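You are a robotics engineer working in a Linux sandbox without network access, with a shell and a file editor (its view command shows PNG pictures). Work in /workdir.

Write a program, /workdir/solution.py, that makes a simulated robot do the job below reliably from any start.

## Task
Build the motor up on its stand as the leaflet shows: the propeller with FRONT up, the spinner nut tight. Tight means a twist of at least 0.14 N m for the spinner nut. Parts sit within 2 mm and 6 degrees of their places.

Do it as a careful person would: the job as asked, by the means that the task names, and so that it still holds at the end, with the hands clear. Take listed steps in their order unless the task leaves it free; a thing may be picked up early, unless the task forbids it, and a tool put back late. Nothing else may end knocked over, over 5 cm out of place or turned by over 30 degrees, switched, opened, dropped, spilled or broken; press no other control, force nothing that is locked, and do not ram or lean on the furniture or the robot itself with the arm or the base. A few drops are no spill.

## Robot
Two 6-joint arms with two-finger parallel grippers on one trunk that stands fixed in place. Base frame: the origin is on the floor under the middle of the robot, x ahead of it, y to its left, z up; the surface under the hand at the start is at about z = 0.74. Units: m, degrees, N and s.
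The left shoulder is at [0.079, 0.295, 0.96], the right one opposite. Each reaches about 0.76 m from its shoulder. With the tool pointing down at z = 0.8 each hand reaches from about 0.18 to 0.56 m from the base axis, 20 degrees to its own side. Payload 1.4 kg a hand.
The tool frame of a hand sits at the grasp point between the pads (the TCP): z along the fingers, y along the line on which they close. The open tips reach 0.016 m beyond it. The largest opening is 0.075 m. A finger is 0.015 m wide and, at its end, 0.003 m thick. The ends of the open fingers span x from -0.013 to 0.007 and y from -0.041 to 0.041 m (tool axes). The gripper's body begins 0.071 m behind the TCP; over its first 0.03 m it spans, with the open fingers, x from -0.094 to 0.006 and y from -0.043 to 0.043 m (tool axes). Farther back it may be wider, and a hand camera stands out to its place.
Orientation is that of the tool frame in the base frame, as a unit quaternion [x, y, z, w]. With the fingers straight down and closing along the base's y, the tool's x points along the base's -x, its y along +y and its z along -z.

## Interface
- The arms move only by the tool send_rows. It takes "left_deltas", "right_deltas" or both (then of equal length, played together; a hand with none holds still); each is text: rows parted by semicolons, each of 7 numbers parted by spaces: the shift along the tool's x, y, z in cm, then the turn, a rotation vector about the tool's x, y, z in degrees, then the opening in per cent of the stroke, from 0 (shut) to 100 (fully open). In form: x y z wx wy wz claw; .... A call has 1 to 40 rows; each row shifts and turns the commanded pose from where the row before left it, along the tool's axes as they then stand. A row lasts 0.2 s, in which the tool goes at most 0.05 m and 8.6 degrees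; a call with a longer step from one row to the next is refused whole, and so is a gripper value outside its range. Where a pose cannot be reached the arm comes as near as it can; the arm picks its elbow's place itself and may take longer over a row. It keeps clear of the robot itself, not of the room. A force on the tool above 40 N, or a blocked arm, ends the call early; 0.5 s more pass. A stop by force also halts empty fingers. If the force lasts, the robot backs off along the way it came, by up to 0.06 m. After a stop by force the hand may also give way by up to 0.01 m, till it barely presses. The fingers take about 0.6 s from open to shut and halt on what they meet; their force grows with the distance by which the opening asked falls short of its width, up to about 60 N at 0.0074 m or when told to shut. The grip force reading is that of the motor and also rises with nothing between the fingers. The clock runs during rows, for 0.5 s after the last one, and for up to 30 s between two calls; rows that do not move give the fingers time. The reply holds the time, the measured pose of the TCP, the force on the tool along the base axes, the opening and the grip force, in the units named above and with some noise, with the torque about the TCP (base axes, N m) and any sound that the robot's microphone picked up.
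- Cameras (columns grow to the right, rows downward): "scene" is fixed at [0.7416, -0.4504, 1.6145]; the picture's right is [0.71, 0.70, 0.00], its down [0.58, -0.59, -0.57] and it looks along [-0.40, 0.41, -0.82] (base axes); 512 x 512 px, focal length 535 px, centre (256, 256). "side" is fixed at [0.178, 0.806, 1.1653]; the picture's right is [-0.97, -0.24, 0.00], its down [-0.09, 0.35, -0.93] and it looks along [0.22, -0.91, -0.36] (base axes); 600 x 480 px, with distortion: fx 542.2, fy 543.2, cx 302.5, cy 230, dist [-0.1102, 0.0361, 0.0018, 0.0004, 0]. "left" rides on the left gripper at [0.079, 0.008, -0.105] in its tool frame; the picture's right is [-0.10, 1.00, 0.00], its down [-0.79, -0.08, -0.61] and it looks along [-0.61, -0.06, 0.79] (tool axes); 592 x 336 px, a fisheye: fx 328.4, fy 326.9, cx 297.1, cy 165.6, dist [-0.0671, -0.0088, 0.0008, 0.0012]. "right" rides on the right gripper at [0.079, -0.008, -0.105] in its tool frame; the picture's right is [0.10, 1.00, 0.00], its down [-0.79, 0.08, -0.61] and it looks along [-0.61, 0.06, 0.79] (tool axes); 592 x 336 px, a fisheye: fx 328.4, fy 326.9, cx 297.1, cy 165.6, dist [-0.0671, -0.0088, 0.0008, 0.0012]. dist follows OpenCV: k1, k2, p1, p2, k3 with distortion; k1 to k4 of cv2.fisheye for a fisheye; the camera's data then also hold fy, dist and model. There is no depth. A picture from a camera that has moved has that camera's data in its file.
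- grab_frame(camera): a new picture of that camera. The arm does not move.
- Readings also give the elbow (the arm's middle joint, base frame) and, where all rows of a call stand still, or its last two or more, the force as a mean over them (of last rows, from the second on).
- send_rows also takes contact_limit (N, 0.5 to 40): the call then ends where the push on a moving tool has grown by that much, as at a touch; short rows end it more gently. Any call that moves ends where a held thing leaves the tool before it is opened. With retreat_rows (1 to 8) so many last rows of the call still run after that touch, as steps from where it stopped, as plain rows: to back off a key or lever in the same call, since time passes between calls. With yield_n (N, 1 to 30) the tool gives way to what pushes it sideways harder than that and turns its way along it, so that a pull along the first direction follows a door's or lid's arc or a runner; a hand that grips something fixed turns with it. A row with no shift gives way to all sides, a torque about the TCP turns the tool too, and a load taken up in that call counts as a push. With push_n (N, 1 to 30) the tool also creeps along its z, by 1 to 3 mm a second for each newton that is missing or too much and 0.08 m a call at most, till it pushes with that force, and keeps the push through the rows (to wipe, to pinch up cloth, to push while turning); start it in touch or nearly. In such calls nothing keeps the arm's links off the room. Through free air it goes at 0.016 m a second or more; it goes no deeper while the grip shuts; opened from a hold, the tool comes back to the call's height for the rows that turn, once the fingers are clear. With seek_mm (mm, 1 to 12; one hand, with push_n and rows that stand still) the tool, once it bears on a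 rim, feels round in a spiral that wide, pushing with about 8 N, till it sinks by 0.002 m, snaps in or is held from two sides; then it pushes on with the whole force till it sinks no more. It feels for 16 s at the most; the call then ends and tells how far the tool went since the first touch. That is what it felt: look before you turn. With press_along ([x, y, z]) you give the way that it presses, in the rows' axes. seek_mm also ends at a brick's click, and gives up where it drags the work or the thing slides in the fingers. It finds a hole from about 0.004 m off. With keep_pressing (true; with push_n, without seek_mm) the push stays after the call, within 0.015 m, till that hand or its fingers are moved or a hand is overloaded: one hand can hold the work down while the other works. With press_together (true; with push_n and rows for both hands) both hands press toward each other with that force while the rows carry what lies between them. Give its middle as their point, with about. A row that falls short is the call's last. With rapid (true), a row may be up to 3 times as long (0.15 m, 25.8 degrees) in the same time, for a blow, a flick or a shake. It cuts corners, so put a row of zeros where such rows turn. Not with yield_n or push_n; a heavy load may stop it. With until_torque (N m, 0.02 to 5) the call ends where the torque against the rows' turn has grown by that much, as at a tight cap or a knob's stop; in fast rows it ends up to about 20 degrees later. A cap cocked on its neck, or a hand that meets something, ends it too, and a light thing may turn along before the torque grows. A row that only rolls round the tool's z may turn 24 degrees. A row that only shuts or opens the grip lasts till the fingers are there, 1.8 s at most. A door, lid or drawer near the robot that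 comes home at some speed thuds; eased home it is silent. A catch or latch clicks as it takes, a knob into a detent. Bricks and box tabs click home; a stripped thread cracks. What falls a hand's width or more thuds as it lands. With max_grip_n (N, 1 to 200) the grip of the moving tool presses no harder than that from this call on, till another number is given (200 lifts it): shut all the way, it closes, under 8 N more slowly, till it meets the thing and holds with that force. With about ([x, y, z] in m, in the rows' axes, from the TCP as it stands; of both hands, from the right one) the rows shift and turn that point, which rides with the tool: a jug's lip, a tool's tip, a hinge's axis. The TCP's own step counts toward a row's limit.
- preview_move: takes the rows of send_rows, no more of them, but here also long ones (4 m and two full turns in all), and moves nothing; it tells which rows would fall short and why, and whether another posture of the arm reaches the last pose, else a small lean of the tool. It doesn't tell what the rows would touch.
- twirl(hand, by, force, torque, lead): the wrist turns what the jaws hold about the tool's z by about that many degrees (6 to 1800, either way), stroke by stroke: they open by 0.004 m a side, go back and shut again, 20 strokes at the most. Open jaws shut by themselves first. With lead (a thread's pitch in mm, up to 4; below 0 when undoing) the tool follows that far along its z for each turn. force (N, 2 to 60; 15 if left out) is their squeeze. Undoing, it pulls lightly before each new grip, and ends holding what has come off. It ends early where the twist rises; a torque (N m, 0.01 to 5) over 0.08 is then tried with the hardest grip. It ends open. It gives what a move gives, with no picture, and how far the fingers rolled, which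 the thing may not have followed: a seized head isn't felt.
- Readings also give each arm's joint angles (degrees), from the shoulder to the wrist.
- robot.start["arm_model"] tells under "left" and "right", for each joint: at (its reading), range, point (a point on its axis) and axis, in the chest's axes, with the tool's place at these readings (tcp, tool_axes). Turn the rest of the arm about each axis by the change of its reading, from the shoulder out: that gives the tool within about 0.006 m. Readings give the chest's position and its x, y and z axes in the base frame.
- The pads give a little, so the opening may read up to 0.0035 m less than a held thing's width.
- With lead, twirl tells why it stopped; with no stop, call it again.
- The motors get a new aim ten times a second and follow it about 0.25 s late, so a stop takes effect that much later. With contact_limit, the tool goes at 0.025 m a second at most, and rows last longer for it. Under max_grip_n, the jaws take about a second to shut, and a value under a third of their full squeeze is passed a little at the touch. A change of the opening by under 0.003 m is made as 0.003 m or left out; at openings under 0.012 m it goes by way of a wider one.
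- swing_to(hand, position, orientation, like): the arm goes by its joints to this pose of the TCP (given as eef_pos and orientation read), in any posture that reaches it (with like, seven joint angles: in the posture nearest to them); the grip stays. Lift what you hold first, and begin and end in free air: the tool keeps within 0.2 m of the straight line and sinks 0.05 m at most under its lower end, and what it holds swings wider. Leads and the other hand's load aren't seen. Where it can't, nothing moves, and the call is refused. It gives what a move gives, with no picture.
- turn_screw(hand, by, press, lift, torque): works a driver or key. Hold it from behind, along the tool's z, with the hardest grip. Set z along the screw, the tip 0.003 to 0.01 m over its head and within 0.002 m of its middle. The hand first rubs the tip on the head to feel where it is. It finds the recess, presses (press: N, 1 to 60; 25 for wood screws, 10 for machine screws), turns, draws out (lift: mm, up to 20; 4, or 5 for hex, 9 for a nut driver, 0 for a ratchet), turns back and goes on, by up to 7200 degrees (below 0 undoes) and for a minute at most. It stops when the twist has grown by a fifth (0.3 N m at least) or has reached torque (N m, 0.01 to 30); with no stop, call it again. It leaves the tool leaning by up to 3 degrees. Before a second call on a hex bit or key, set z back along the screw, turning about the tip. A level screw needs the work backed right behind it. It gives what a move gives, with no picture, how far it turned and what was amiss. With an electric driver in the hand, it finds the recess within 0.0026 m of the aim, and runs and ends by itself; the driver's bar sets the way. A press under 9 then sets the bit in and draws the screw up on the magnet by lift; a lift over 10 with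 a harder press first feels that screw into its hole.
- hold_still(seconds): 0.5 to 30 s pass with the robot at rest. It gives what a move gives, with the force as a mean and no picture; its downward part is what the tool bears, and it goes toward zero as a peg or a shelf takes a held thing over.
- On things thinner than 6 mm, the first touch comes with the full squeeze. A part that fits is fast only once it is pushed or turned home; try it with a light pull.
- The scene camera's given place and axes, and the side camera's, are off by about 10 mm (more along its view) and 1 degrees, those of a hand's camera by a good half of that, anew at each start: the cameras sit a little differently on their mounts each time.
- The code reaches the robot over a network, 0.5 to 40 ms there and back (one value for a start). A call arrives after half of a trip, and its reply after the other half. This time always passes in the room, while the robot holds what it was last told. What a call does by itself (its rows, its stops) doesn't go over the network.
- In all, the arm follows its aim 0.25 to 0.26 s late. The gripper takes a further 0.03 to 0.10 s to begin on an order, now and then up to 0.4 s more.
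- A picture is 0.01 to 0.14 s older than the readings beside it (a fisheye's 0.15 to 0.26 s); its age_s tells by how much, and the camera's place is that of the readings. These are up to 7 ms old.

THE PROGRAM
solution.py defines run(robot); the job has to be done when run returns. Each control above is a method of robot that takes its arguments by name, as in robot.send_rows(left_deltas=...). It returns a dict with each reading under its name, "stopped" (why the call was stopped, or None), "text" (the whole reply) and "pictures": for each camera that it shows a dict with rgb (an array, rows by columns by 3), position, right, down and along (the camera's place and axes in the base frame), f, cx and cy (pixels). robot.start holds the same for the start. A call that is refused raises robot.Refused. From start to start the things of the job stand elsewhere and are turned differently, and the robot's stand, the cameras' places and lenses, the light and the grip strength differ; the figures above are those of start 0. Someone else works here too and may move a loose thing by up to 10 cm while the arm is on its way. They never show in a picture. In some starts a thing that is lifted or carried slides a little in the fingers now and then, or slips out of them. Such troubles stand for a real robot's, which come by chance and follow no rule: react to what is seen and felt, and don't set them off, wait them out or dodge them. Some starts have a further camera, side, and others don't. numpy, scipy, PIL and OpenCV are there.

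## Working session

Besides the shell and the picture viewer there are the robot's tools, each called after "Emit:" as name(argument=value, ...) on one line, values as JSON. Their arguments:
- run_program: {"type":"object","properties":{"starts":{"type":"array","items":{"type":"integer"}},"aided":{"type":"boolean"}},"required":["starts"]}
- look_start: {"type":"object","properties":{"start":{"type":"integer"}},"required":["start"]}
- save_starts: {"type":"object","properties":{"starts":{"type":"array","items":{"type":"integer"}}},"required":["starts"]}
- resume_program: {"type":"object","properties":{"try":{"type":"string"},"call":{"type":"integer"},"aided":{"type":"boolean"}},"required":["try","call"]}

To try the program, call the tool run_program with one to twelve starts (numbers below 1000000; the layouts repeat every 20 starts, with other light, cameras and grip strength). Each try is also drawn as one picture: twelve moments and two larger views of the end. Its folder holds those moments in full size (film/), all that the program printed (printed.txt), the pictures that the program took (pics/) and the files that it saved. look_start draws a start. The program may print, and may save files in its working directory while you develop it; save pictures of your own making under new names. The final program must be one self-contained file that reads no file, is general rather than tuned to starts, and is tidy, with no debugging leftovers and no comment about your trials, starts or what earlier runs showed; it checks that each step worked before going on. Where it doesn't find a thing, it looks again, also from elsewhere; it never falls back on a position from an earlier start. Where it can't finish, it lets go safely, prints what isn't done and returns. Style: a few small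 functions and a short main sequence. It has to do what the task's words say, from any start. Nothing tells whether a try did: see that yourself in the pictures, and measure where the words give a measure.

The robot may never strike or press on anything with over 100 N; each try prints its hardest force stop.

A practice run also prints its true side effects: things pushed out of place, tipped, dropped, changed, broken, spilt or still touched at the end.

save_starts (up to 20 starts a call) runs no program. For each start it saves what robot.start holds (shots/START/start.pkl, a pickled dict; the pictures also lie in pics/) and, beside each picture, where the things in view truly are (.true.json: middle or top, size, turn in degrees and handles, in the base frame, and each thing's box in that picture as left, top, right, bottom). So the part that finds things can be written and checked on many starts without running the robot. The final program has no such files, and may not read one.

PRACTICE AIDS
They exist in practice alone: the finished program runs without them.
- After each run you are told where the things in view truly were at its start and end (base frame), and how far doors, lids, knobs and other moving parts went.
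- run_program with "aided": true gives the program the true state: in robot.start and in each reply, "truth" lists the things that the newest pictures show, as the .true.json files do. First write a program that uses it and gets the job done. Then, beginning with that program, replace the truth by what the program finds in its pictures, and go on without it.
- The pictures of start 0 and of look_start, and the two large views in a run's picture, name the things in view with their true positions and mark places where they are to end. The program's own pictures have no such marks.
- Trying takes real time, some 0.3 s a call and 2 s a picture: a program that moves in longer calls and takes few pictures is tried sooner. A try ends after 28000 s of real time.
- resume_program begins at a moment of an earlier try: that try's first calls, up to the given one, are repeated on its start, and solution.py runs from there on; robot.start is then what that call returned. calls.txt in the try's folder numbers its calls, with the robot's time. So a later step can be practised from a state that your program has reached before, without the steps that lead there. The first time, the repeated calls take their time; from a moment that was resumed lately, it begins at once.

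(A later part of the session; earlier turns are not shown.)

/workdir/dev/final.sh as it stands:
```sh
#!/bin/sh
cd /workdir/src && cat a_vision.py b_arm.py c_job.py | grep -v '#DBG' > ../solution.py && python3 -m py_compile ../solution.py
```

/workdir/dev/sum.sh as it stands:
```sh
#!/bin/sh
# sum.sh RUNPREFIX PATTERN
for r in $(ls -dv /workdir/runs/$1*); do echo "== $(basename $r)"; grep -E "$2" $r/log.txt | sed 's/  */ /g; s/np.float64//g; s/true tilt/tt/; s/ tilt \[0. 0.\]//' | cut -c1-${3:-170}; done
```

```bash
cd /workdir; dev/sum.sh 031 "FIT (locate|seated) (stator|bell)|TEST" 130 | sed 's/ yaw.*//; s/ FIT //'
```

```text
== 031_start0
locate stator [16, 17] [396. 350.3 0. ] fit [0.57 0.51] ERR [0. 0.3 0. ] tt 0
TEST stator [393. 349.28 77.38] [-0. -0.94 0.34]
seated stator [20, 21] [356.3 -45. 48.8] fit [0.39 0. ] ERR [ -45.7 -427. 65.8] tt 90
locate stator [24, 25] [401.5 371.7 8.2] tilt [ 1. 57.] fit [0.58 0.2 ] ERR [ -0.5 -10.3 25.2] tt 90
seated stator [29, 30] [356.6 -44.1 49.4] fit [0.36 0. ] ERR [ -41.4 -395.1 49.4] tt 0
locate stator [33, 34] [398.3 351.5 0. ] fit [0.59 0.53] ERR [0.3 0.5 0. ] tt 0
seated stator [39, 40] [360.7 -49.5 56.8] fit [0.5 0.55] ERR [ 0.7 0.5 -1.2] tt 0
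locate bell [41, 42] [512.4 217.3 0. ] fit [0.78 0.95] ERR [0.4 0.3 0. ] tt 0
TEST bell [508.06 217.92 66.92] [-0.39 0.46 0.8 ]
seated bell [45, 46] [360.5 -50.3 48.4] fit [0.22 0. ] ERR [-146.5 -274.3 48.4] tt 0
locate bell [47, 48] [507.7 224.7 0. ] fit [0.78 0.95] ERR [0.7 0.7 0. ] tt 0
seated bell [53, 54] [361.3 -50.9 58.2] fit [0.76 0.95] ERR [ 0.3 0.1 -0.8] tt 0
== 031_start4
locate stator [16, 17] [333.8 340.3 0. ] fit [0.61 0.53] ERR [-0.2 0.3 0. ] tt 0
TEST stator [332.38 340.95 65.05] [ 0.01 -0. 1. ]
seated stator [20, 21] [356. 5.5 49.6] fit [0.39 0. ] ERR [ 26. -334.5 49.6] tt 0
locate stator [24, 25] [329.4 340. 0. ] fit [0.61 0.57] ERR [-0.6 0. 0. ] tt 0
seated stator [31, 32] [360.4 0.1 57.1] fit [0.51 0.56] ERR [ 0.4 0.1 -0.9] tt 0
locate bell [33, 34] [512.4 291.4 0. ] fit [0.82 0.96] ERR [0.4 0.4 0. ] tt 0
TEST bell [507.85 290.31 58.98] [-0.11 0.58 0.81]
seated bell [37, 38] [360.3 0.3 51.1] fit [0.24 0. ] ERR [-147.7 -303.7 51.1] tt 0
locate bell [39, 40] [508.3 303.9 0. ] fit [0.82 0.96] ERR [ 0.3 -0.1 0. ] tt 0
seated bell [45, 46] [360.9 -0.1 58.1] fit [0.83 0.96] ERR [ 0.9 -0.1 -0.9] tt 0
== 031_start8
locate stator [16, 17] [525.1 325.2 0. ] fit [0.61 0.48] ERR [0.1 0.2 0. ] tt 0
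TEST stator [522.1 325.71 61.04] [ 0.01 -0. 1. ]
seated stator [20, 21] [355.7 54.7 49.2] fit [0.39 0. ] ERR [-162.3 -271.3 49.2] tt 0
locate stator [24, 25] [518.5 325.8 0. ] fit [0.63 0.5 ] ERR [ 0.5 -0.2 0. ] tt 0
seated stator [30, 31] [360.7 50.2 56.7] fit [0.51 0.54] ERR [ 0.7 0.2 -1.3] tt 0
locate bell [32, 33] [502.4 111.3 0. ] fit [0.83 0.97] ERR [0.4 0.3 0. ] tt 0
seated bell [35, 36] [360.5 50.4 50. ] fit [0.3 0. ] ERR [ -72.5 -117.6 50. ] tt 0
locate bell [41, 42] [433. 168.3 0. ] fit [0.85 0.97] ERR [0. 0.3 0. ] tt 0
TEST bell [429.31 168.85 64.4 ] [0.05 0.7 0.72]
seated bell [45, 46] [360.5 50.4 49.6] fit [0.29 0. ] ERR [ -64.5 -110.6 49.6] tt 0
locate bell [47, 48] [425.7 161.4 0. ] fit [0.85 0.95] ERR [0.7 0.4 0. ] tt 0
seated bell [53, 54] [360.7 50.5 58.3] fit [0.8 0.97] ERR [ 0.7 0.5 -0.7] tt 0
== 031_start10
locate stator [16, 17] [442. 238.2 0. ] fit [0.6 0.48] ERR [0. 0.2 0. ] tt 0
TEST stator [440.6 240.17 74.97] [0.08 0.84 0.54]
seated stator [20, 21] [355.1 104.3 49.7] fit [0.39 0. ] ERR [ -84.9 -152.7 49.7] tt 0
locate stator [24, 25] [440.3 257.5 0. ] fit [0.6 0.5] ERR [0.3 0.5 0. ] tt 0
seated stator [30, 31] [360.7 99.8 56.2] fit [0.48 0.53] ERR [ 0.7 -0.2 -1.8] tt 0
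locate bell [32, 33] [324.2 421.4 0. ] fit [0.82 0.96] ERR [0.2 0.4 0. ] tt 0
TEST bell [322.71 419.65 59.4 ] [0.43 0.52 0.74]
seated bell [36, 37] [360.9 100.2 48.9] fit [0.26 0. ] ERR [ 36.9 -318.8 48.9] tt 0
locate bell [38, 39] [323.9 419.8 0. ] fit [0.81 0.92] ERR [-0.1 0.8 0. ] tt 0
seated bell [44, 45] [360.8 100.2 58.3] fit [0.75 0.95] ERR [ 0.8 0.2 -0.7] tt 0
== 031_start14
locate stator [16, 17] [487. 73.2 0. ] fit [0.57 0.46] ERR [0. 0.2 0. ] tt 0
seated stator [19, 20] [356.1 5.6 49.4] fit [0.32 0. ] ERR [-80.9 -91.4 49.4] tt 0
locate stator [27, 28] [436.6 97.1 0. ] fit [0.57 0.5 ] ERR [-0.4 0.1 0. ] tt 0
TEST stator [435.01 98.62 97.78] [-0.1 0.82 0.56]
seated stator [31, 32] [356.4 5.7 49.6] fit [0.33 0. ] ERR [-81.6 -83.3 49.6] tt 0
locate stator [35, 36] [438.1 88.9 0. ] fit [0.57 0.48] ERR [ 0.1 -0.1 0. ] tt 0
seated stator [41, 42] [360.7 -0.2 56.2] fit [0.45 0.51] ERR [ 0.7 -0.2 -1.8] tt 0
locate bell [43, 44] [333.2 289.4 0. ] fit [0.79 0.98] ERR [0.2 0.4 0. ] tt 0
TEST bell [330.82 290.13 100.06] [ 0.67 -0.09 0.74]
seated bell [47, 48] [360.3 0.4 50. ] fit [0.26 0. ] ERR [ 24.3 -291.6 50. ] tt 0
locate bell [49, 50] [336.6 292.5 0. ] fit [0.79 0.98] ERR [0.6 0.5 0. ] tt 0
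seated bell [55, 56] [360.7 -0.1 58. ] fit [0.76 0.97] ERR [ 0.7 -0.1 -1. ] tt 0
== 031_start18
locate stator [16, 17] [289.9 161.5 0. ] fit [0.53 0.52] ERR [-0.1 0.5 0. ] tt 0
TEST stator [288.59 161.59 82.81] [0.6 0.66 0.44]
seated stator [20, 21] [405.5 54.2 49.1] fit [0.32 0. ] ERR [114.5 -96.8 49.1] tt 0
locate stator [24, 25] [290.6 151.7 0. ] fit [0.54 0.5 ] ERR [-0.4 0.7 0. ] tt 0
seated stator [31, 32] [410.8 49.9 55.7] fit [0.45 0.51] ERR [ 0.8 -0.1 -2.3] tt 0
locate bell [33, 34] [468.3 227.3 0. ] fit [0.74 0.92] ERR [0.3 0.3 0. ] tt 0
TEST bell [465.22 228.28 75.69] [-0.6 0.42 0.68]
seated bell [37, 38] [411.3 49.4 47.3] fit [0.28 0. ] ERR [ -49.7 -177.6 47.3] tt 0
locate bell [39, 40] [461.1 227. 0. ] fit [0.74 0.96] ERR [0.1 0. 0. ] tt 0
seated bell [46, 47] [410.9 49.8 57.6] fit [0.7 0.94] ERR [ 0.9 -0.2 -1.4] tt 0
```

```bash
cd /workdir && dev/final.sh && cp -r src src_032 && cp solution.py sol_032.py && diff sol_028.py solution.py; awk 'length>120' solution.py | wc -l; grep -c -i -E "DBG|truth|pickle|log\(.*'" solution.py; md5sum solution.py
```

```text
37a38
>     fallen: tuple = ()    # the tilts at which it comes to rest if it falls over (degrees)
53a55,57
>     def lowest(self, where):
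>         return min(apply(where, ring(*r))[:, 2].min() for r in self.pieces[0])
> 
59c63
<                (((20.1, 2), (20.1, 20), (17.5, 21.7)),), ((11, 22), (7.2, 21.6)))
---
>                (((20.1, 2), (20.1, 20), (17.5, 21.7)),), ((11, 22), (7.2, 21.6)), fallen=(90,))
61c65
<              (((25, 0), (25, 27.5), (22.6, 30)), ((3.9, 30), (3.9, 66.2), (3.3, 67))), ((22.6, 30),))
---
>              (((25, 0), (25, 27.5), (22.6, 30)), ((3.9, 30), (3.9, 66.2), (3.3, 67))), ((22.6, 30),), fallen=(90, 120))
68c72
<             (((12.6, 0), (12.8, 12), (11.8, 21), (9.9, 27), (7.6, 31), (4.6, 34), (1.8, 35.4)),))
---
>             (((12.6, 0), (12.8, 12), (11.8, 21), (9.9, 27), (7.6, 31), (4.6, 34), (1.8, 35.4)),), fallen=(102,))
149a154,159
> def filled(colour):
>     """The convex hulls of a colour's patches."""
>     contours = cv2.findContours(np.uint8(colour > 0.5), cv2.RETR_EXTERNAL, cv2.CHAIN_APPROX_SIMPLE)[0]
>     return cv2.fillPoly(np.zeros(colour.shape, np.float32), [cv2.convexHull(contour) for contour in contours], 1)
> 
> 
204a215
>         paint = ramp(red, 0.8, 1.1) * ramp(blue, -0.35, -0.15)
209c220
<             'red': ramp(red, 0.8, 1.1) * ramp(blue, -0.35, -0.15),
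---
>             'red': np.maximum(paint, filled(paint) * ramp(light, -0.5, -0.8)),    # with the bell's dark inside
362a374,375
>         if unit(apply(inverse(where), view.pose[:3, 3]))[2] < -0.3:    # seen from its underside
>             loops, hulls = [loops[0], (apply(where, ring(*shape.pieces[0][0])), 0)], []
454,455c467,468
<     leaning, lying = [(shape.rest + shape.height / 2, 27)], [(floor + shape.radius, 102) for floor in (0, TABLE)]
<     for height, tilt in leaning + ([] if shape.rest else lying):
---
>     lying = [(floor - shape.lowest(*tipped(shape, 0, tilt, 1)), tilt) for floor in (0, TABLE) for tilt in shape.fallen]
>     for height, tilt in [(shape.rest + shape.height / 2, 27)] + lying:
1087a1101
>         tool = moved(tool, UP * max(0, -step.shape.lowest(tool @ arm.held)))
0
0
92465ce935c5e166f2a271bfc194343c  solution.py
```

Emit:
run_program(starts=[128,129,130,131,132,133,134,135,136,137,138,139], aided=false)

```text
start 128: the program ran to its end; ended at 1036 s after 423 calls; force stops 0; side effects: none; picture: runs/032_start128/film.png
truly, at the start (base frame, m): wound stator middle [0.533, 0.31, 0.763], turned 63.0 degrees; motor bell middle [0.51, 0.096, 0.785], turned 132.0 degrees; drive hub middle [0.328, 0.225, 0.768], turned -90.0 degrees; spinner backplate middle [0.328, -0.155, 0.766], turned -90.0 degrees; large propeller middle [0.453, -0.2, 0.769], turned -90.0 degrees; propeller washer middle [0.328, -0.235, 0.766], turned -90.0 degrees; spinner nut middle [0.443, 0.365, 0.77], turned -90.0 degrees; motor stand middle [0.368, 0.035, 0.794], turned -90.0 degrees; motor board middle [0.358, 0.035, 0.755], turned -90.0 degrees
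truly, at the end (base frame, m): wound stator middle [0.368, 0.035, 0.821], turned 21.0 degrees; motor bell middle [0.368, 0.035, 0.844], turned 116.0 degrees; drive hub middle [0.368, 0.035, 0.845], turned -84.0 degrees; spinner backplate middle [0.368, 0.035, 0.851], turned -101.0 degrees; large propeller middle [0.368, 0.035, 0.859], turned -172.0 degrees; propeller washer middle [0.368, 0.035, 0.867], turned -138.0 degrees; spinner nut middle [0.368, 0.035, 0.887], turned -140.0 degrees; trailing edge strip middle [0.58, -0.478, 0.755], turned 6.0 degrees; motor stand middle [0.368, 0.035, 0.794], turned -90.0 degrees; top spar middle [0.583, -0.53, 0.756], turned 0.0 degrees; motor board middle [0.358, 0.035, 0.755], turned -90.0 degrees; leading edge dowel middle [0.583, -0.564, 0.756], turned 0.0 degrees; rear spar middle [0.581, -0.596, 0.757], turned 0.0 degrees; main spar middle [0.581, -0.628, 0.759], turned 0.0 degrees
Done: the motor is built up and its nut is tight.

start 129: the program ran to its end; ended at 1182 s after 468 calls; force stops 0; side effects: none; picture: runs/032_start129/film.png
truly, at the start (base frame, m): wound stator middle [0.357, 0.285, 0.763], turned -126.0 degrees; motor bell middle [0.515, 0.089, 0.785], turned 155.0 degrees; drive hub middle [0.378, 0.125, 0.768], turned -90.0 degrees; spinner backplate middle [0.378, -0.255, 0.766], turned -90.0 degrees; large propeller middle [0.503, -0.3, 0.769], turned -90.0 degrees; propeller washer middle [0.378, -0.335, 0.766], turned -90.0 degrees; spinner nut middle [0.5, 0.252, 0.77], turned -132.0 degrees; motor stand middle [0.418, -0.065, 0.794], turned -90.0 degrees; motor board middle [0.408, -0.065, 0.755], turned -90.0 degrees
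truly, at the end (base frame, m): wound stator middle [0.418, -0.065, 0.821], turned -137.0 degrees; motor bell middle [0.418, -0.065, 0.844], turned 144.0 degrees; drive hub middle [0.417, -0.065, 0.845], turned -106.0 degrees; spinner backplate middle [0.417, -0.064, 0.851], turned -64.0 degrees; large propeller middle [0.417, -0.065, 0.859], turned 173.0 degrees; propeller washer middle [0.417, -0.065, 0.867], turned -92.0 degrees; spinner nut middle [0.418, -0.065, 0.887], turned -170.0 degrees; motor stand middle [0.418, -0.065, 0.794], turned -90.0 degrees; motor board middle [0.408, -0.065, 0.755], turned -90.0 degrees; trailing edge strip middle [0.63, -0.578, 0.755], turned 6.0 degrees
With the bell: it has moved
Done: the motor is built up and its nut is tight.

start 130: the program ran to its end; ended at 1069 s after 440 calls; force stops 0; side effects: none; picture: runs/032_start130/film.png
truly, at the start (base frame, m): wound stator middle [0.45, 0.223, 0.763], turned -54.0 degrees; motor bell middle [0.332, 0.406, 0.785], turned -132.0 degrees; drive hub middle [0.328, 0.275, 0.768], turned -90.0 degrees; spinner backplate middle [0.328, -0.105, 0.766], turned -90.0 degrees; large propeller middle [0.453, -0.15, 0.769], turned -90.0 degrees; propeller washer middle [0.328, -0.185, 0.766], turned -90.0 degrees; spinner nut middle [0.443, 0.415, 0.77], turned -90.0 degrees; motor stand middle [0.368, 0.085, 0.794], turned -90.0 degrees; motor board middle [0.358, 0.085, 0.755], turned -90.0 degrees; motor leaflet middle [0.665, 0.009, 0.873], turned -87.0 degrees
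truly, at the end (base frame, m): wound stator middle [0.368, 0.085, 0.821], turned -79.0 degrees; motor bell middle [0.369, 0.085, 0.844], turned 140.0 degrees; drive hub middle [0.368, 0.084, 0.845], turned -75.0 degrees; spinner backplate middle [0.369, 0.085, 0.851], turned -90.0 degrees; large propeller middle [0.369, 0.085, 0.859], turned -163.0 degrees; propeller washer middle [0.369, 0.085, 0.867], turned -125.0 degrees; spinner nut middle [0.369, 0.085, 0.887], turned -143.0 degrees; motor stand middle [0.368, 0.084, 0.794], turned -90.0 degrees; motor board middle [0.358, 0.085, 0.755], turned -90.0 degrees; trailing edge strip middle [0.58, -0.428, 0.755], turned 6.0 degrees; top spar middle [0.583, -0.48, 0.756], turned 0.0 degrees; leading edge dowel middle [0.583, -0.514, 0.756], turned 0.0 degrees; rear spar middle [0.581, -0.546, 0.757], turned 0.0 degrees; main spar middle [0.581, -0.578, 0.759], turned 0.0 degrees
Done: the motor is built up and its nut is tight.

start 131: the program ran to its end; ended at 1135 s after 473 calls; force stops 0; side effects: none; picture: runs/032_start131/film.png
truly, at the start (base frame, m): wound stator middle [0.587, 0.383, 0.763], turned -104.0 degrees; motor bell middle [0.552, 0.266, 0.785], turned 165.0 degrees; drive hub middle [0.428, 0.275, 0.768], turned -90.0 degrees; spinner backplate middle [0.428, -0.105, 0.766], turned -90.0 degrees; large propeller middle [0.553, -0.15, 0.769], turned -90.0 degrees; propeller washer middle [0.428, -0.185, 0.766], turned -90.0 degrees; spinner nut middle [0.532, 0.446, 0.77], turned -23.0 degrees; motor stand middle [0.468, 0.085, 0.794], turned -90.0 degrees; motor board middle [0.458, 0.085, 0.755], turned -90.0 degrees
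truly, at the end (base frame, m): wound stator middle [0.468, 0.085, 0.821], turned -139.0 degrees; motor bell middle [0.469, 0.085, 0.844], turned 139.0 degrees; drive hub middle [0.469, 0.085, 0.845], turned -115.0 degrees; spinner backplate middle [0.468, 0.086, 0.851], turned -77.0 degrees; large propeller middle [0.468, 0.086, 0.859], turned -167.0 degrees; propeller washer middle [0.469, 0.085, 0.867], turned -99.0 degrees; spinner nut middle [0.469, 0.085, 0.887], turned -69.0 degrees; motor stand middle [0.469, 0.085, 0.794], turned -90.0 degrees; motor board middle [0.458, 0.085, 0.755], turned -90.0 degrees; trailing edge strip middle [0.68, -0.428, 0.755], turned 6.0 degrees; top spar middle [0.683, -0.48, 0.756], turned 0.0 degrees; leading edge dowel middle [0.683, -0.514, 0.756], turned 0.0 degrees
Done: the motor is built up and its nut is tight.

start 132: the program ran to its end; ended at 1112 s after 454 calls; force stops 0; side effects: none; picture: runs/032_start132/film.png
truly, at the start (base frame, m): wound stator middle [0.485, 0.005, 0.763], turned 147.0 degrees; motor bell middle [0.483, 0.363, 0.781], turned 162.0 degrees; drive hub middle [0.328, 0.125, 0.768], turned -90.0 degrees; spinner backplate middle [0.328, -0.255, 0.766], turned -90.0 degrees; large propeller middle [0.453, -0.3, 0.769], turned -90.0 degrees; propeller washer middle [0.328, -0.335, 0.766], turned -90.0 degrees; spinner nut middle [0.443, 0.265, 0.77], turned -90.0 degrees; motor stand middle [0.368, -0.065, 0.794], turned -90.0 degrees; motor board middle [0.358, -0.065, 0.755], turned -90.0 degrees; motor leaflet middle [0.679, 0.036, 0.873], turned -91.0 degrees
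truly, at the end (base frame, m): wound stator middle [0.368, -0.065, 0.821], turned 131.0 degrees; motor bell middle [0.368, -0.066, 0.844], turned 26.0 degrees; drive hub middle [0.368, -0.065, 0.845], turned -95.0 degrees; spinner backplate middle [0.368, -0.065, 0.851], turned -109.0 degrees; large propeller middle [0.368, -0.066, 0.859], turned -11.0 degrees; propeller washer middle [0.368, -0.066, 0.867], turned -46.0 degrees; spinner nut middle [0.368, -0.066, 0.887], turned -138.0 degrees; motor stand middle [0.368, -0.065, 0.794], turned -90.0 degrees; motor board middle [0.358, -0.065, 0.755], turned -90.0 degrees; trailing edge strip middle [0.58, -0.578, 0.755], turned 6.0 degrees; top spar middle [0.583, -0.63, 0.756], turned 0.0 degrees
Done: the motor is built up and its nut is tight.

start 133: the program ran to its end; ended at 1111 s after 459 calls; force stops 0; side effects: none; picture: runs/032_start133/film.png
truly, at the start (base frame, m): wound stator middle [0.393, 0.38, 0.763], turned 22.0 degrees; motor bell middle [0.574, 0.342, 0.785], turned -164.0 degrees; drive hub middle [0.378, 0.175, 0.768], turned -90.0 degrees; spinner backplate middle [0.378, -0.205, 0.766], turned -90.0 degrees; large propeller middle [0.503, -0.25, 0.769], turned -90.0 degrees; propeller washer middle [0.378, -0.285, 0.766], turned -90.0 degrees; spinner nut middle [0.512, 0.359, 0.77], turned -153.0 degrees; motor stand middle [0.418, -0.015, 0.794], turned -90.0 degrees; motor board middle [0.408, -0.015, 0.755], turned -90.0 degrees
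truly, at the end (base frame, m): wound stator middle [0.418, -0.015, 0.821], turned -32.0 degrees; motor bell middle [0.418, -0.015, 0.844], turned 150.0 degrees; drive hub middle [0.418, -0.015, 0.845], turned -110.0 degrees; spinner backplate middle [0.419, -0.015, 0.851], turned -68.0 degrees; large propeller middle [0.418, -0.016, 0.859], turned 179.0 degrees; propeller washer middle [0.418, -0.016, 0.867], turned -91.0 degrees; spinner nut middle [0.418, -0.015, 0.887], turned 158.0 degrees; motor stand middle [0.418, -0.015, 0.794], turned -90.0 degrees; motor board middle [0.408, -0.015, 0.755], turned -90.0 degrees; trailing edge strip middle [0.63, -0.528, 0.755], turned 6.0 degrees; top spar middle [0.633, -0.58, 0.756], turned 0.0 degrees
Done: the motor is built up and its nut is tight.

start 134: the program ran to its end; ended at 1297 s after 509 calls; force stops 0; side effects: none; picture: runs/032_start134/film.png
truly, at the start (base frame, m): wound stator middle [0.495, 0.058, 0.763], turned -39.0 degrees; motor bell middle [0.341, 0.274, 0.785], turned 49.0 degrees; drive hub middle [0.328, 0.175, 0.768], turned -90.0 degrees; spinner backplate middle [0.328, -0.205, 0.766], turned -90.0 degrees; large propeller middle [0.453, -0.25, 0.769], turned -90.0 degrees; propeller washer middle [0.328, -0.285, 0.766], turned -90.0 degrees; spinner nut middle [0.455, 0.352, 0.77], turned 132.0 degrees; motor stand middle [0.368, -0.015, 0.794], turned -90.0 degrees; motor board middle [0.358, -0.015, 0.755], turned -90.0 degrees; trailing edge strip middle [0.58, -0.528, 0.755], turned 6.0 degrees; top spar middle [0.583, -0.58, 0.756], turned 0.0 degrees; leading edge dowel middle [0.583, -0.614, 0.756], turned 0.0 degrees; rear spar middle [0.581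, -0.646, 0.757], turned 0.0 degrees; main spar middle [0.581, -0.678, 0.759], turned 0.0 degrees
truly, at the end (base frame, m): wound stator middle [0.369, -0.015, 0.821], turned -56.0 degrees; motor bell middle [0.368, -0.016, 0.844], turned 8.0 degrees; drive hub middle [0.368, -0.016, 0.845], turned -82.0 degrees; spinner backplate middle [0.368, -0.016, 0.851], turned -96.0 degrees; large propeller middle [0.368, -0.016, 0.859], turned 177.0 degrees; propeller washer middle [0.368, -0.016, 0.867], turned -138.0 degrees; spinner nut middle [0.368, -0.016, 0.887], turned 75.0 degrees; motor stand middle [0.368, -0.015, 0.794], turned -90.0 degrees; motor board middle [0.358, -0.015, 0.755], turned -90.0 degrees; trailing edge strip middle [0.58, -0.528, 0.755], turned 6.0 degrees; top spar middle [0.583, -0.58, 0.756], turned 0.0 degrees; leading edge dowel middle [0.583, -0.614, 0.756], turned 0.0 degrees
With the bell: it has moved
With the bell: stopped in row 6 (left hand): the held thing left the tool; the commanded pose is now the measured one
Done: the motor is built up and its nut is tight.

start 135: the program ran to its end; ended at 1052 s after 439 calls; force stops 0; side effects: none; picture: runs/032_start135/film.png
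truly, at the start (base frame, m): wound stator middle [0.495, 0.157, 0.763], turned -48.0 degrees; motor bell middle [0.519, -0.017, 0.785], turned -74.0 degrees; drive hub middle [0.378, 0.225, 0.768], turned -90.0 degrees; spinner backplate middle [0.378, -0.155, 0.766], turned -90.0 degrees; large propeller middle [0.503, -0.2, 0.769], turned -90.0 degrees; propeller washer middle [0.378, -0.235, 0.766], turned -90.0 degrees; spinner nut middle [0.493, 0.365, 0.77], turned -90.0 degrees; motor stand middle [0.418, 0.035, 0.794], turned -90.0 degrees; motor board middle [0.408, 0.035, 0.755], turned -90.0 degrees; trailing edge strip middle [0.63, -0.478, 0.755], turned 6.0 degrees; top spar middle [0.633, -0.53, 0.756], turned 0.0 degrees; leading edge dowel middle [0.633, -0.564, 0.756], turned 0.0 degrees; rear spar middle [0.631, -0.596, 0.757], turned 0.0 degrees
truly, at the end (base frame, m): wound stator middle [0.418, 0.035, 0.821], turned -66.0 degrees; motor bell middle [0.418, 0.035, 0.844], turned -64.0 degrees; drive hub middle [0.419, 0.036, 0.845], turned -114.0 degrees; spinner backplate middle [0.419, 0.036, 0.851], turned -69.0 degrees; large propeller middle [0.418, 0.036, 0.859], turned -175.0 degrees; propeller washer middle [0.418, 0.036, 0.867], turned -101.0 degrees; spinner nut middle [0.418, 0.035, 0.887], turned -135.0 degrees; motor stand middle [0.418, 0.035, 0.794], turned -90.0 degrees; motor board middle [0.408, 0.035, 0.755], turned -90.0 degrees; trailing edge strip middle [0.63, -0.478, 0.755], turned 6.0 degrees; top spar middle [0.633, -0.53, 0.756], turned 0.0 degrees; leading edge dowel middle [0.633, -0.564, 0.756], turned 0.0 degrees
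Done: the motor is built up and its nut is tight.

start 136: the program ran to its end; ended at 1116 s after 433 calls; force stops 0; side effects: none; picture: runs/032_start136/film.png
truly, at the start (base frame, m): wound stator middle [0.268, 0.342, 0.763], turned 119.0 degrees; motor bell middle [0.415, 0.296, 0.785], turned 50.0 degrees; drive hub middle [0.328, 0.225, 0.768], turned -90.0 degrees; spinner backplate middle [0.328, -0.155, 0.766], turned -90.0 degrees; large propeller middle [0.453, -0.2, 0.769], turned -90.0 degrees; propeller washer middle [0.328, -0.235, 0.766], turned -90.0 degrees; spinner nut middle [0.429, 0.386, 0.77], turned 47.0 degrees; motor stand middle [0.368, 0.035, 0.794], turned -90.0 degrees; motor board middle [0.358, 0.035, 0.755], turned -90.0 degrees; motor leaflet middle [0.688, 0.079, 0.873], turned -85.0 degrees
truly, at the end (base frame, m): wound stator middle [0.368, 0.035, 0.821], turned -11.0 degrees; motor bell middle [0.368, 0.036, 0.844], turned 12.0 degrees; drive hub middle [0.369, 0.036, 0.845], turned -86.0 degrees; spinner backplate middle [0.369, 0.036, 0.851], turned -102.0 degrees; large propeller middle [0.369, 0.036, 0.859], turned -172.0 degrees; propeller washer middle [0.368, 0.035, 0.867], turned -141.0 degrees; spinner nut middle [0.368, 0.036, 0.887], turned -8.0 degrees; trailing edge strip middle [0.58, -0.478, 0.755], turned 6.0 degrees; motor stand middle [0.368, 0.035, 0.794], turned -90.0 degrees; motor board middle [0.358, 0.035, 0.755], turned -90.0 degrees; top spar middle [0.583, -0.53, 0.756], turned 0.0 degrees; leading edge dowel middle [0.583, -0.564, 0.756], turned 0.0 degrees; rear spar middle [0.581, -0.596, 0.757], turned 0.0 degrees; main spar middle [0.581, -0.628,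 0.759], turned 0.0 degrees
With the bell: it has moved
Done: the motor is built up and its nut is tight.

start 137: the program ran to its end; ended at 1112 s after 449 calls; force stops 0; side effects: none; picture: runs/032_start137/film.png
truly, at the start (base frame, m): wound stator middle [0.456, 0.041, 0.763], turned 126.0 degrees; motor bell middle [0.499, 0.299, 0.785], turned -26.0 degrees; drive hub middle [0.328, 0.125, 0.768], turned -90.0 degrees; spinner backplate middle [0.328, -0.255, 0.766], turned -90.0 degrees; large propeller middle [0.453, -0.3, 0.769], turned -90.0 degrees; propeller washer middle [0.328, -0.335, 0.766], turned -90.0 degrees; spinner nut middle [0.428, 0.233, 0.77], turned -17.0 degrees; trailing edge strip middle [0.58, -0.578, 0.755], turned 6.0 degrees; top spar middle [0.583, -0.63, 0.756], turned 0.0 degrees; leading edge dowel middle [0.583, -0.664, 0.756], turned 0.0 degrees; rear spar middle [0.582, -0.696, 0.757], turned 0.0 degrees
truly, at the end (base frame, m): wound stator middle [0.368, -0.065, 0.821], turned 109.0 degrees; motor bell middle [0.368, -0.064, 0.844], turned -75.0 degrees; drive hub middle [0.367, -0.065, 0.845], turned -94.0 degrees; spinner backplate middle [0.368, -0.065, 0.851], turned -106.0 degrees; large propeller middle [0.367, -0.065, 0.859], turned -11.0 degrees; propeller washer middle [0.368, -0.065, 0.867], turned -47.0 degrees; spinner nut middle [0.368, -0.064, 0.887], turned -57.0 degrees; motor stand middle [0.368, -0.065, 0.794], turned -90.0 degrees; motor board middle [0.358, -0.065, 0.755], turned -90.0 degrees; trailing edge strip middle [0.58, -0.578, 0.755], turned 6.0 degrees; top spar middle [0.583, -0.63, 0.756], turned 0.0 degrees; motor leaflet middle [0.695, -0.151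, 0.873], turned -85.0 degrees
Done: the motor is built up and its nut is tight.

start 138: the program ran to its end; ended at 1045 s after 422 calls; force stops 0; side effects: none; picture: runs/032_start138/film.png
truly, at the start (base frame, m): wound stator middle [0.298, 0.146, 0.763], turned -117.0 degrees; motor bell middle [0.476, 0.212, 0.785], turned -40.0 degrees; drive hub middle [0.378, 0.225, 0.768], turned -90.0 degrees; spinner backplate middle [0.378, -0.155, 0.766], turned -90.0 degrees; large propeller middle [0.503, -0.2, 0.769], turned -90.0 degrees; propeller washer middle [0.378, -0.235, 0.766], turned -90.0 degrees; spinner nut middle [0.49, 0.397, 0.77], turned -105.0 degrees; motor stand middle [0.418, 0.035, 0.794], turned -90.0 degrees; motor board middle [0.408, 0.035, 0.755], turned -90.0 degrees
truly, at the end (base frame, m): wound stator middle [0.418, 0.035, 0.821], turned -91.0 degrees; motor bell middle [0.418, 0.036, 0.844], turned -65.0 degrees; drive hub middle [0.418, 0.036, 0.845], turned -114.0 degrees; spinner backplate middle [0.418, 0.036, 0.851], turned -72.0 degrees; large propeller middle [0.418, 0.036, 0.859], turned -174.0 degrees; propeller washer middle [0.418, 0.036, 0.867], turned -104.0 degrees; spinner nut middle [0.418, 0.036, 0.887], turned -155.0 degrees; motor stand middle [0.418, 0.035, 0.794], turned -90.0 degrees; motor board middle [0.408, 0.035, 0.755], turned -90.0 degrees; trailing edge strip middle [0.63, -0.478, 0.755], turned 6.0 degrees; top spar middle [0.633, -0.53, 0.756], turned 0.0 degrees; leading edge dowel middle [0.633, -0.564, 0.756], turned 0.0 degrees
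Done: the motor is built up and its nut is tight.

start 139: the program ran to its end; ended at 1220 s after 485 calls; force stops 0; side effects: none; picture: runs/032_start139/film.png
truly, at the start (base frame, m): wound stator middle [0.375, 0.248, 0.763], turned 52.0 degrees; motor bell middle [0.449, 0.12, 0.785], turned 18.0 degrees; drive hub middle [0.378, 0.075, 0.768], turned -90.0 degrees; spinner backplate middle [0.378, -0.305, 0.766], turned -90.0 degrees; large propeller middle [0.503, -0.35, 0.769], turned -90.0 degrees; propeller washer middle [0.378, -0.385, 0.766], turned -90.0 degrees; spinner nut middle [0.493, 0.215, 0.77], turned -90.0 degrees; motor stand middle [0.418, -0.115, 0.794], turned -90.0 degrees; motor board middle [0.408, -0.115, 0.755], turned -90.0 degrees
truly, at the end (base frame, m): wound stator middle [0.418, -0.115, 0.821], turned 71.0 degrees; motor bell middle [0.418, -0.115, 0.844], turned -8.0 degrees; drive hub middle [0.418, -0.115, 0.845], turned -104.0 degrees; spinner backplate middle [0.418, -0.116, 0.851], turned -59.0 degrees; large propeller middle [0.418, -0.116, 0.859], turned -14.0 degrees; propeller washer middle [0.418, -0.115, 0.867], turned -90.0 degrees; spinner nut middle [0.418, -0.115, 0.887], turned -129.0 degrees; motor stand middle [0.418, -0.115, 0.794], turned -90.0 degrees; motor board middle [0.408, -0.115, 0.755], turned -90.0 degrees
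With the stator: it has moved
Done: the motor is built up and its nut is tight.
```

Emit:
run_program(starts=[120,121,122,123,124,125,126,127], aided=false)

```text
start 120: the program ran to its end; ended at 1206 s after 489 calls; force stops 0; side effects: none; picture: runs/033_start120/film.png
truly, at the start (base frame, m): wound stator middle [0.404, 0.335, 0.763], turned -24.0 degrees; motor bell middle [0.52, 0.202, 0.785], turned -134.0 degrees; drive hub middle [0.328, 0.125, 0.768], turned -90.0 degrees; spinner backplate middle [0.328, -0.255, 0.766], turned -90.0 degrees; large propeller middle [0.453, -0.3, 0.769], turned -90.0 degrees; propeller washer middle [0.328, -0.335, 0.766], turned -90.0 degrees; spinner nut middle [0.443, 0.265, 0.77], turned -90.0 degrees; motor stand middle [0.368, -0.065, 0.794], turned -90.0 degrees; motor board middle [0.358, -0.065, 0.755], turned -90.0 degrees; motor leaflet middle [0.675, -0.104, 0.873], turned -96.0 degrees
truly, at the end (base frame, m): wound stator middle [0.368, -0.065, 0.821], turned -81.0 degrees; motor bell middle [0.368, -0.065, 0.844], turned 174.0 degrees; drive hub middle [0.368, -0.064, 0.845], turned -99.0 degrees; spinner backplate middle [0.368, -0.065, 0.851], turned -116.0 degrees; large propeller middle [0.368, -0.065, 0.859], turned -11.0 degrees; propeller washer middle [0.368, -0.065, 0.867], turned -49.0 degrees; spinner nut middle [0.368, -0.065, 0.887], turned -149.0 degrees; motor stand middle [0.368, -0.065, 0.794], turned -90.0 degrees; motor board middle [0.358, -0.065, 0.755], turned -90.0 degrees; trailing edge strip middle [0.58, -0.578, 0.755], turned 6.0 degrees; top spar middle [0.583, -0.63, 0.756], turned 0.0 degrees
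With the spinner nut: it has moved
Done: the motor is built up and its nut is tight.

start 121: the program ran to its end; ended at 1062 s after 432 calls; force stops 0; side effects: none; picture: runs/033_start121/film.png
truly, at the start (base frame, m): wound stator middle [0.523, 0.344, 0.763], turned 13.0 degrees; motor bell middle [0.604, 0.054, 0.785], turned -163.0 degrees; drive hub middle [0.428, 0.125, 0.768], turned -90.0 degrees; spinner backplate middle [0.428, -0.255, 0.766], turned -90.0 degrees; large propeller middle [0.553, -0.3, 0.769], turned -90.0 degrees; propeller washer middle [0.428, -0.335, 0.766], turned -90.0 degrees; spinner nut middle [0.543, 0.265, 0.77], turned -90.0 degrees
truly, at the end (base frame, m): wound stator middle [0.468, -0.065, 0.821], turned -34.0 degrees; motor bell middle [0.468, -0.066, 0.844], turned 178.0 degrees; drive hub middle [0.469, -0.066, 0.845], turned -107.0 degrees; spinner backplate middle [0.469, -0.066, 0.851], turned -68.0 degrees; large propeller middle [0.468, -0.066, 0.859], turned -8.0 degrees; propeller washer middle [0.468, -0.066, 0.867], turned -90.0 degrees; spinner nut middle [0.468, -0.066, 0.887], turned -128.0 degrees; motor stand middle [0.468, -0.065, 0.794], turned -90.0 degrees; motor board middle [0.458, -0.065, 0.755], turned -90.0 degrees
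Done: the motor is built up and its nut is tight.

start 122: the program ran to its end; ended at 1174 s after 463 calls; force stops 0; side effects: none; picture: runs/033_start122/film.png
truly, at the start (base frame, m): wound stator middle [0.349, 0.179, 0.763], turned -164.0 degrees; motor bell middle [0.506, 0.141, 0.785], turned -21.0 degrees; drive hub middle [0.328, 0.125, 0.768], turned -90.0 degrees; spinner backplate middle [0.328, -0.255, 0.766], turned -90.0 degrees; large propeller middle [0.453, -0.3, 0.769], turned -90.0 degrees; propeller washer middle [0.328, -0.335, 0.766], turned -90.0 degrees; spinner nut middle [0.443, 0.265, 0.77], turned -90.0 degrees; motor stand middle [0.368, -0.065, 0.794], turned -90.0 degrees; motor board middle [0.358, -0.065, 0.755], turned -90.0 degrees; motor leaflet middle [0.676, -0.086, 0.873], turned -92.0 degrees
truly, at the end (base frame, m): wound stator middle [0.368, -0.065, 0.821], turned -153.0 degrees; motor bell middle [0.368, -0.065, 0.844], turned -52.0 degrees; drive hub middle [0.368, -0.065, 0.845], turned -91.0 degrees; spinner backplate middle [0.368, -0.066, 0.851], turned -102.0 degrees; large propeller middle [0.368, -0.066, 0.859], turned -12.0 degrees; propeller washer middle [0.368, -0.066, 0.867], turned -48.0 degrees; spinner nut middle [0.368, -0.065, 0.887], turned -134.0 degrees; motor stand middle [0.368, -0.065, 0.794], turned -90.0 degrees; motor board middle [0.358, -0.065, 0.755], turned -90.0 degrees; trailing edge strip middle [0.58, -0.578, 0.755], turned 6.0 degrees; top spar middle [0.583, -0.63, 0.756], turned 0.0 degrees; motor leaflet middle [0.676, -0.086, 0.873], turned -92.0 degrees
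With the bell: stopped in row 6 (left hand): the held thing left the tool; the commanded pose is now the measured one
Done: the motor is built up and its nut is tight.

start 123: the program ran to its end; ended at 1096 s after 448 calls; force stops 0; side effects: none; picture: runs/033_start123/film.png
truly, at the start (base frame, m): wound stator middle [0.563, 0.305, 0.763], turned -179.0 degrees; motor bell middle [0.38, 0.227, 0.785], turned -170.0 degrees; drive hub middle [0.378, 0.125, 0.768], turned -90.0 degrees; spinner backplate middle [0.378, -0.255, 0.766], turned -90.0 degrees; large propeller middle [0.503, -0.3, 0.769], turned -90.0 degrees; propeller washer middle [0.378, -0.335, 0.766], turned -90.0 degrees; spinner nut middle [0.478, 0.275, 0.77], turned 120.0 degrees; motor stand middle [0.418, -0.065, 0.794], turned -90.0 degrees; motor board middle [0.408, -0.065, 0.755], turned -90.0 degrees; motor leaflet middle [0.724, -0.131, 0.873], turned -88.0 degrees
truly, at the end (base frame, m): wound stator middle [0.418, -0.065, 0.821], turned 135.0 degrees; motor bell middle [0.418, -0.066, 0.844], turned 158.0 degrees; drive hub middle [0.418, -0.066, 0.845], turned -108.0 degrees; spinner backplate middle [0.418, -0.066, 0.851], turned -63.0 degrees; large propeller middle [0.418, -0.066, 0.859], turned -7.0 degrees; propeller washer middle [0.418, -0.066, 0.867], turned -90.0 degrees; spinner nut middle [0.418, -0.066, 0.887], turned 78.0 degrees; motor stand middle [0.418, -0.065, 0.794], turned -90.0 degrees; motor board middle [0.408, -0.065, 0.755], turned -90.0 degrees; trailing edge strip middle [0.63, -0.578, 0.755], turned 6.0 degrees
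Done: the motor is built up and its nut is tight.

start 124: the program ran to its end; ended at 1011 s after 416 calls; force stops 0; side effects: none; picture: runs/033_start124/film.png
truly, at the start (base frame, m): wound stator middle [0.342, 0.325, 0.763], turned -179.0 degrees; motor bell middle [0.52, 0.276, 0.785], turned 153.0 degrees; drive hub middle [0.328, 0.175, 0.768], turned -90.0 degrees; spinner backplate middle [0.328, -0.205, 0.766], turned -90.0 degrees; large propeller middle [0.453, -0.25, 0.769], turned -90.0 degrees; propeller washer middle [0.328, -0.285, 0.766], turned -90.0 degrees; spinner nut middle [0.443, 0.315, 0.77], turned -90.0 degrees; motor stand middle [0.368, -0.015, 0.794], turned -90.0 degrees; motor board middle [0.358, -0.015, 0.755], turned -90.0 degrees; motor leaflet middle [0.674, -0.117, 0.873], turned -87.0 degrees
truly, at the end (base frame, m): wound stator middle [0.368, -0.015, 0.821], turned 175.0 degrees; motor bell middle [0.368, -0.016, 0.844], turned 111.0 degrees; drive hub middle [0.369, -0.016, 0.845], turned -80.0 degrees; spinner backplate middle [0.369, -0.016, 0.851], turned -98.0 degrees; large propeller middle [0.368, -0.016, 0.859], turned 179.0 degrees; propeller washer middle [0.368, -0.016, 0.867], turned -140.0 degrees; spinner nut middle [0.368, -0.016, 0.887], turned -138.0 degrees; trailing edge strip middle [0.58, -0.528, 0.755], turned 6.0 degrees; motor stand middle [0.368, -0.016, 0.794], turned -90.0 degrees; motor board middle [0.358, -0.015, 0.755], turned -90.0 degrees; top spar middle [0.583, -0.58, 0.756], turned 0.0 degrees; leading edge dowel middle [0.583, -0.614, 0.756], turned 0.0 degrees; motor leaflet middle [0.674, -0.117, 0.873], turned -87.0 degrees; rear spar middle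 [0.582, -0.646, 0.757], turned 0.0 degrees
Done: the motor is built up and its nut is tight.

start 125: the program ran to its end; ended at 1153 s after 476 calls; force stops 0; side effects: none; picture: runs/033_start125/film.png
truly, at the start (base frame, m): wound stator middle [0.286, 0.235, 0.763], turned -80.0 degrees; motor bell middle [0.256, -0.049, 0.785], turned -73.0 degrees; drive hub middle [0.328, 0.125, 0.768], turned -90.0 degrees; spinner backplate middle [0.328, -0.255, 0.766], turned -90.0 degrees; large propeller middle [0.453, -0.3, 0.769], turned -90.0 degrees; propeller washer middle [0.328, -0.335, 0.766], turned -90.0 degrees; spinner nut middle [0.443, 0.265, 0.77], turned -90.0 degrees; motor stand middle [0.368, -0.065, 0.794], turned -90.0 degrees; motor board middle [0.358, -0.065, 0.755], turned -90.0 degrees; motor leaflet middle [0.66, -0.129, 0.873], turned -90.0 degrees
truly, at the end (base frame, m): wound stator middle [0.368, -0.065, 0.821], turned -56.0 degrees; motor bell middle [0.368, -0.065, 0.844], turned -117.0 degrees; drive hub middle [0.368, -0.065, 0.845], turned -92.0 degrees; spinner backplate middle [0.367, -0.065, 0.851], turned -106.0 degrees; large propeller middle [0.367, -0.066, 0.859], turned -10.0 degrees; propeller washer middle [0.367, -0.065, 0.867], turned -39.0 degrees; spinner nut middle [0.368, -0.065, 0.887], turned -136.0 degrees; motor stand middle [0.368, -0.065, 0.794], turned -90.0 degrees; motor board middle [0.358, -0.065, 0.755], turned -90.0 degrees; trailing edge strip middle [0.58, -0.578, 0.755], turned 6.0 degrees; motor leaflet middle [0.66, -0.129, 0.873], turned -90.0 degrees; top spar middle [0.583, -0.63, 0.756], turned 0.0 degrees
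Done: the motor is built up and its nut is tight.

start 126: the program ran to its end; ended at 1097 s after 449 calls; force stops 0; side effects: none; picture: runs/033_start126/film.png
truly, at the start (base frame, m): wound stator middle [0.519, 0.073, 0.763], turned 97.0 degrees; motor bell middle [0.46, 0.184, 0.785], turned -46.0 degrees; drive hub middle [0.328, 0.175, 0.768], turned -90.0 degrees; spinner backplate middle [0.328, -0.205, 0.766], turned -90.0 degrees; large propeller middle [0.453, -0.25, 0.769], turned -90.0 degrees; propeller washer middle [0.328, -0.285, 0.766], turned -90.0 degrees; spinner nut middle [0.443, 0.315, 0.77], turned -90.0 degrees; motor stand middle [0.368, -0.015, 0.794], turned -90.0 degrees; motor board middle [0.358, -0.015, 0.755], turned -90.0 degrees
truly, at the end (base frame, m): wound stator middle [0.368, -0.015, 0.821], turned 77.0 degrees; motor bell middle [0.368, -0.015, 0.844], turned -75.0 degrees; drive hub middle [0.368, -0.015, 0.845], turned -79.0 degrees; spinner backplate middle [0.368, -0.015, 0.851], turned -95.0 degrees; large propeller middle [0.367, -0.016, 0.859], turned 178.0 degrees; propeller washer middle [0.368, -0.015, 0.867], turned -141.0 degrees; spinner nut middle [0.368, -0.015, 0.887], turned -139.0 degrees; trailing edge strip middle [0.58, -0.528, 0.755], turned 6.0 degrees; motor stand middle [0.368, -0.015, 0.794], turned -90.0 degrees; motor board middle [0.358, -0.015, 0.755], turned -90.0 degrees; top spar middle [0.583, -0.58, 0.756], turned 0.0 degrees; leading edge dowel middle [0.583, -0.614, 0.756], turned 0.0 degrees; motor leaflet middle [0.673, 0.103, 0.873], turned -93.0 degrees; rear spar middle [0.581, -0.646, 0.757], turned 0.0 degrees
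Done: the motor is built up and its nut is tight.

start 127: the program ran to its end; ended at 1086 s after 445 calls; force stops 0; side effects: none; picture: runs/033_start127/film.png
truly, at the start (base frame, m): wound stator middle [0.5, 0.024, 0.763], turned 140.0 degrees; motor bell middle [0.487, 0.196, 0.785], turned -88.0 degrees; drive hub middle [0.328, 0.075, 0.768], turned -90.0 degrees; spinner backplate middle [0.328, -0.305, 0.766], turned -90.0 degrees; large propeller middle [0.453, -0.35, 0.769], turned -90.0 degrees; propeller washer middle [0.328, -0.385, 0.766], turned -90.0 degrees; spinner nut middle [0.428, 0.258, 0.77], turned -144.0 degrees; motor stand middle [0.368, -0.115, 0.794], turned -90.0 degrees; motor board middle [0.358, -0.115, 0.755], turned -90.0 degrees; motor leaflet middle [0.692, -0.054, 0.873], turned -98.0 degrees
truly, at the end (base frame, m): wound stator middle [0.368, -0.115, 0.821], turned 119.0 degrees; motor bell middle [0.368, -0.115, 0.844], turned -130.0 degrees; drive hub middle [0.368, -0.115, 0.845], turned -91.0 degrees; spinner backplate middle [0.368, -0.115, 0.851], turned -2.0 degrees; large propeller middle [0.368, -0.116, 0.859], turned -17.0 degrees; propeller washer middle [0.368, -0.115, 0.867], turned -58.0 degrees; spinner nut middle [0.368, -0.115, 0.887], turned 167.0 degrees; motor stand middle [0.368, -0.115, 0.794], turned -90.0 degrees; motor board middle [0.358, -0.115, 0.755], turned -90.0 degrees; trailing edge strip middle [0.58, -0.628, 0.755], turned 6.0 degrees
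Done: the motor is built up and its nut is tight.
```

```bash
cd /workdir && md5sum solution.py sol_032.py runs/033_start127/solution.py && grep -H -v "^Done" runs/03[23]_start*/printed.txt | cut -c1-110; cat runs/03[23]_start*/printed.txt | grep -c "^Done"; cat > dev/m33.py <<'E'
import glob, numpy as np, cv2
from PIL import Image
tiles=[]
for s in range(120,140):
    d=glob.glob(f'runs/03[23]_start{s}')[0]
    sc=np.array(Image.open(sorted(glob.glob(d+'/film/*.png'))[-1]).convert('RGB'))
    a=cv2.resize(sc,(220,220),interpolation=cv2.INTER_AREA)
    im=np.array(Image.open(sorted(glob.glob(d+'/pics/*.png'))[-1]).convert('RGB')).astype(float)
    b=cv2.resize(np.clip(im[0:110,252:342]*1.4,0,255).astype(np.uint8),(180,220),interpolation=cv2.INTER_CUBIC)
    t=np.hstack([a,b]); cv2.putText(t,str(s),(5,20),0,0.7,(255,255,0),2); tiles.append(t)
Image.fromarray(np.vstack([np.hstack(tiles[i:i+4]) for i in range(0,20,4)])).save('view/end33.png')
E
python3 dev/m33.py
```

```text
92465ce935c5e166f2a271bfc194343c  solution.py
92465ce935c5e166f2a271bfc194343c  sol_032.py
92465ce935c5e166f2a271bfc194343c  runs/033_start127/solution.py
runs/032_start129/printed.txt:With the bell: it has moved
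runs/032_start134/printed.txt:With the bell: it has moved
runs/032_start134/printed.txt:With the bell: stopped in row 6 (left hand): the held thing left the tool; the c
runs/032_start136/printed.txt:With the bell: it has moved
runs/032_start139/printed.txt:With the stator: it has moved
runs/033_start120/printed.txt:With the spinner nut: it has moved
runs/033_start122/printed.txt:With the bell: stopped in row 6 (left hand): the held thing left the tool; the c
20
```

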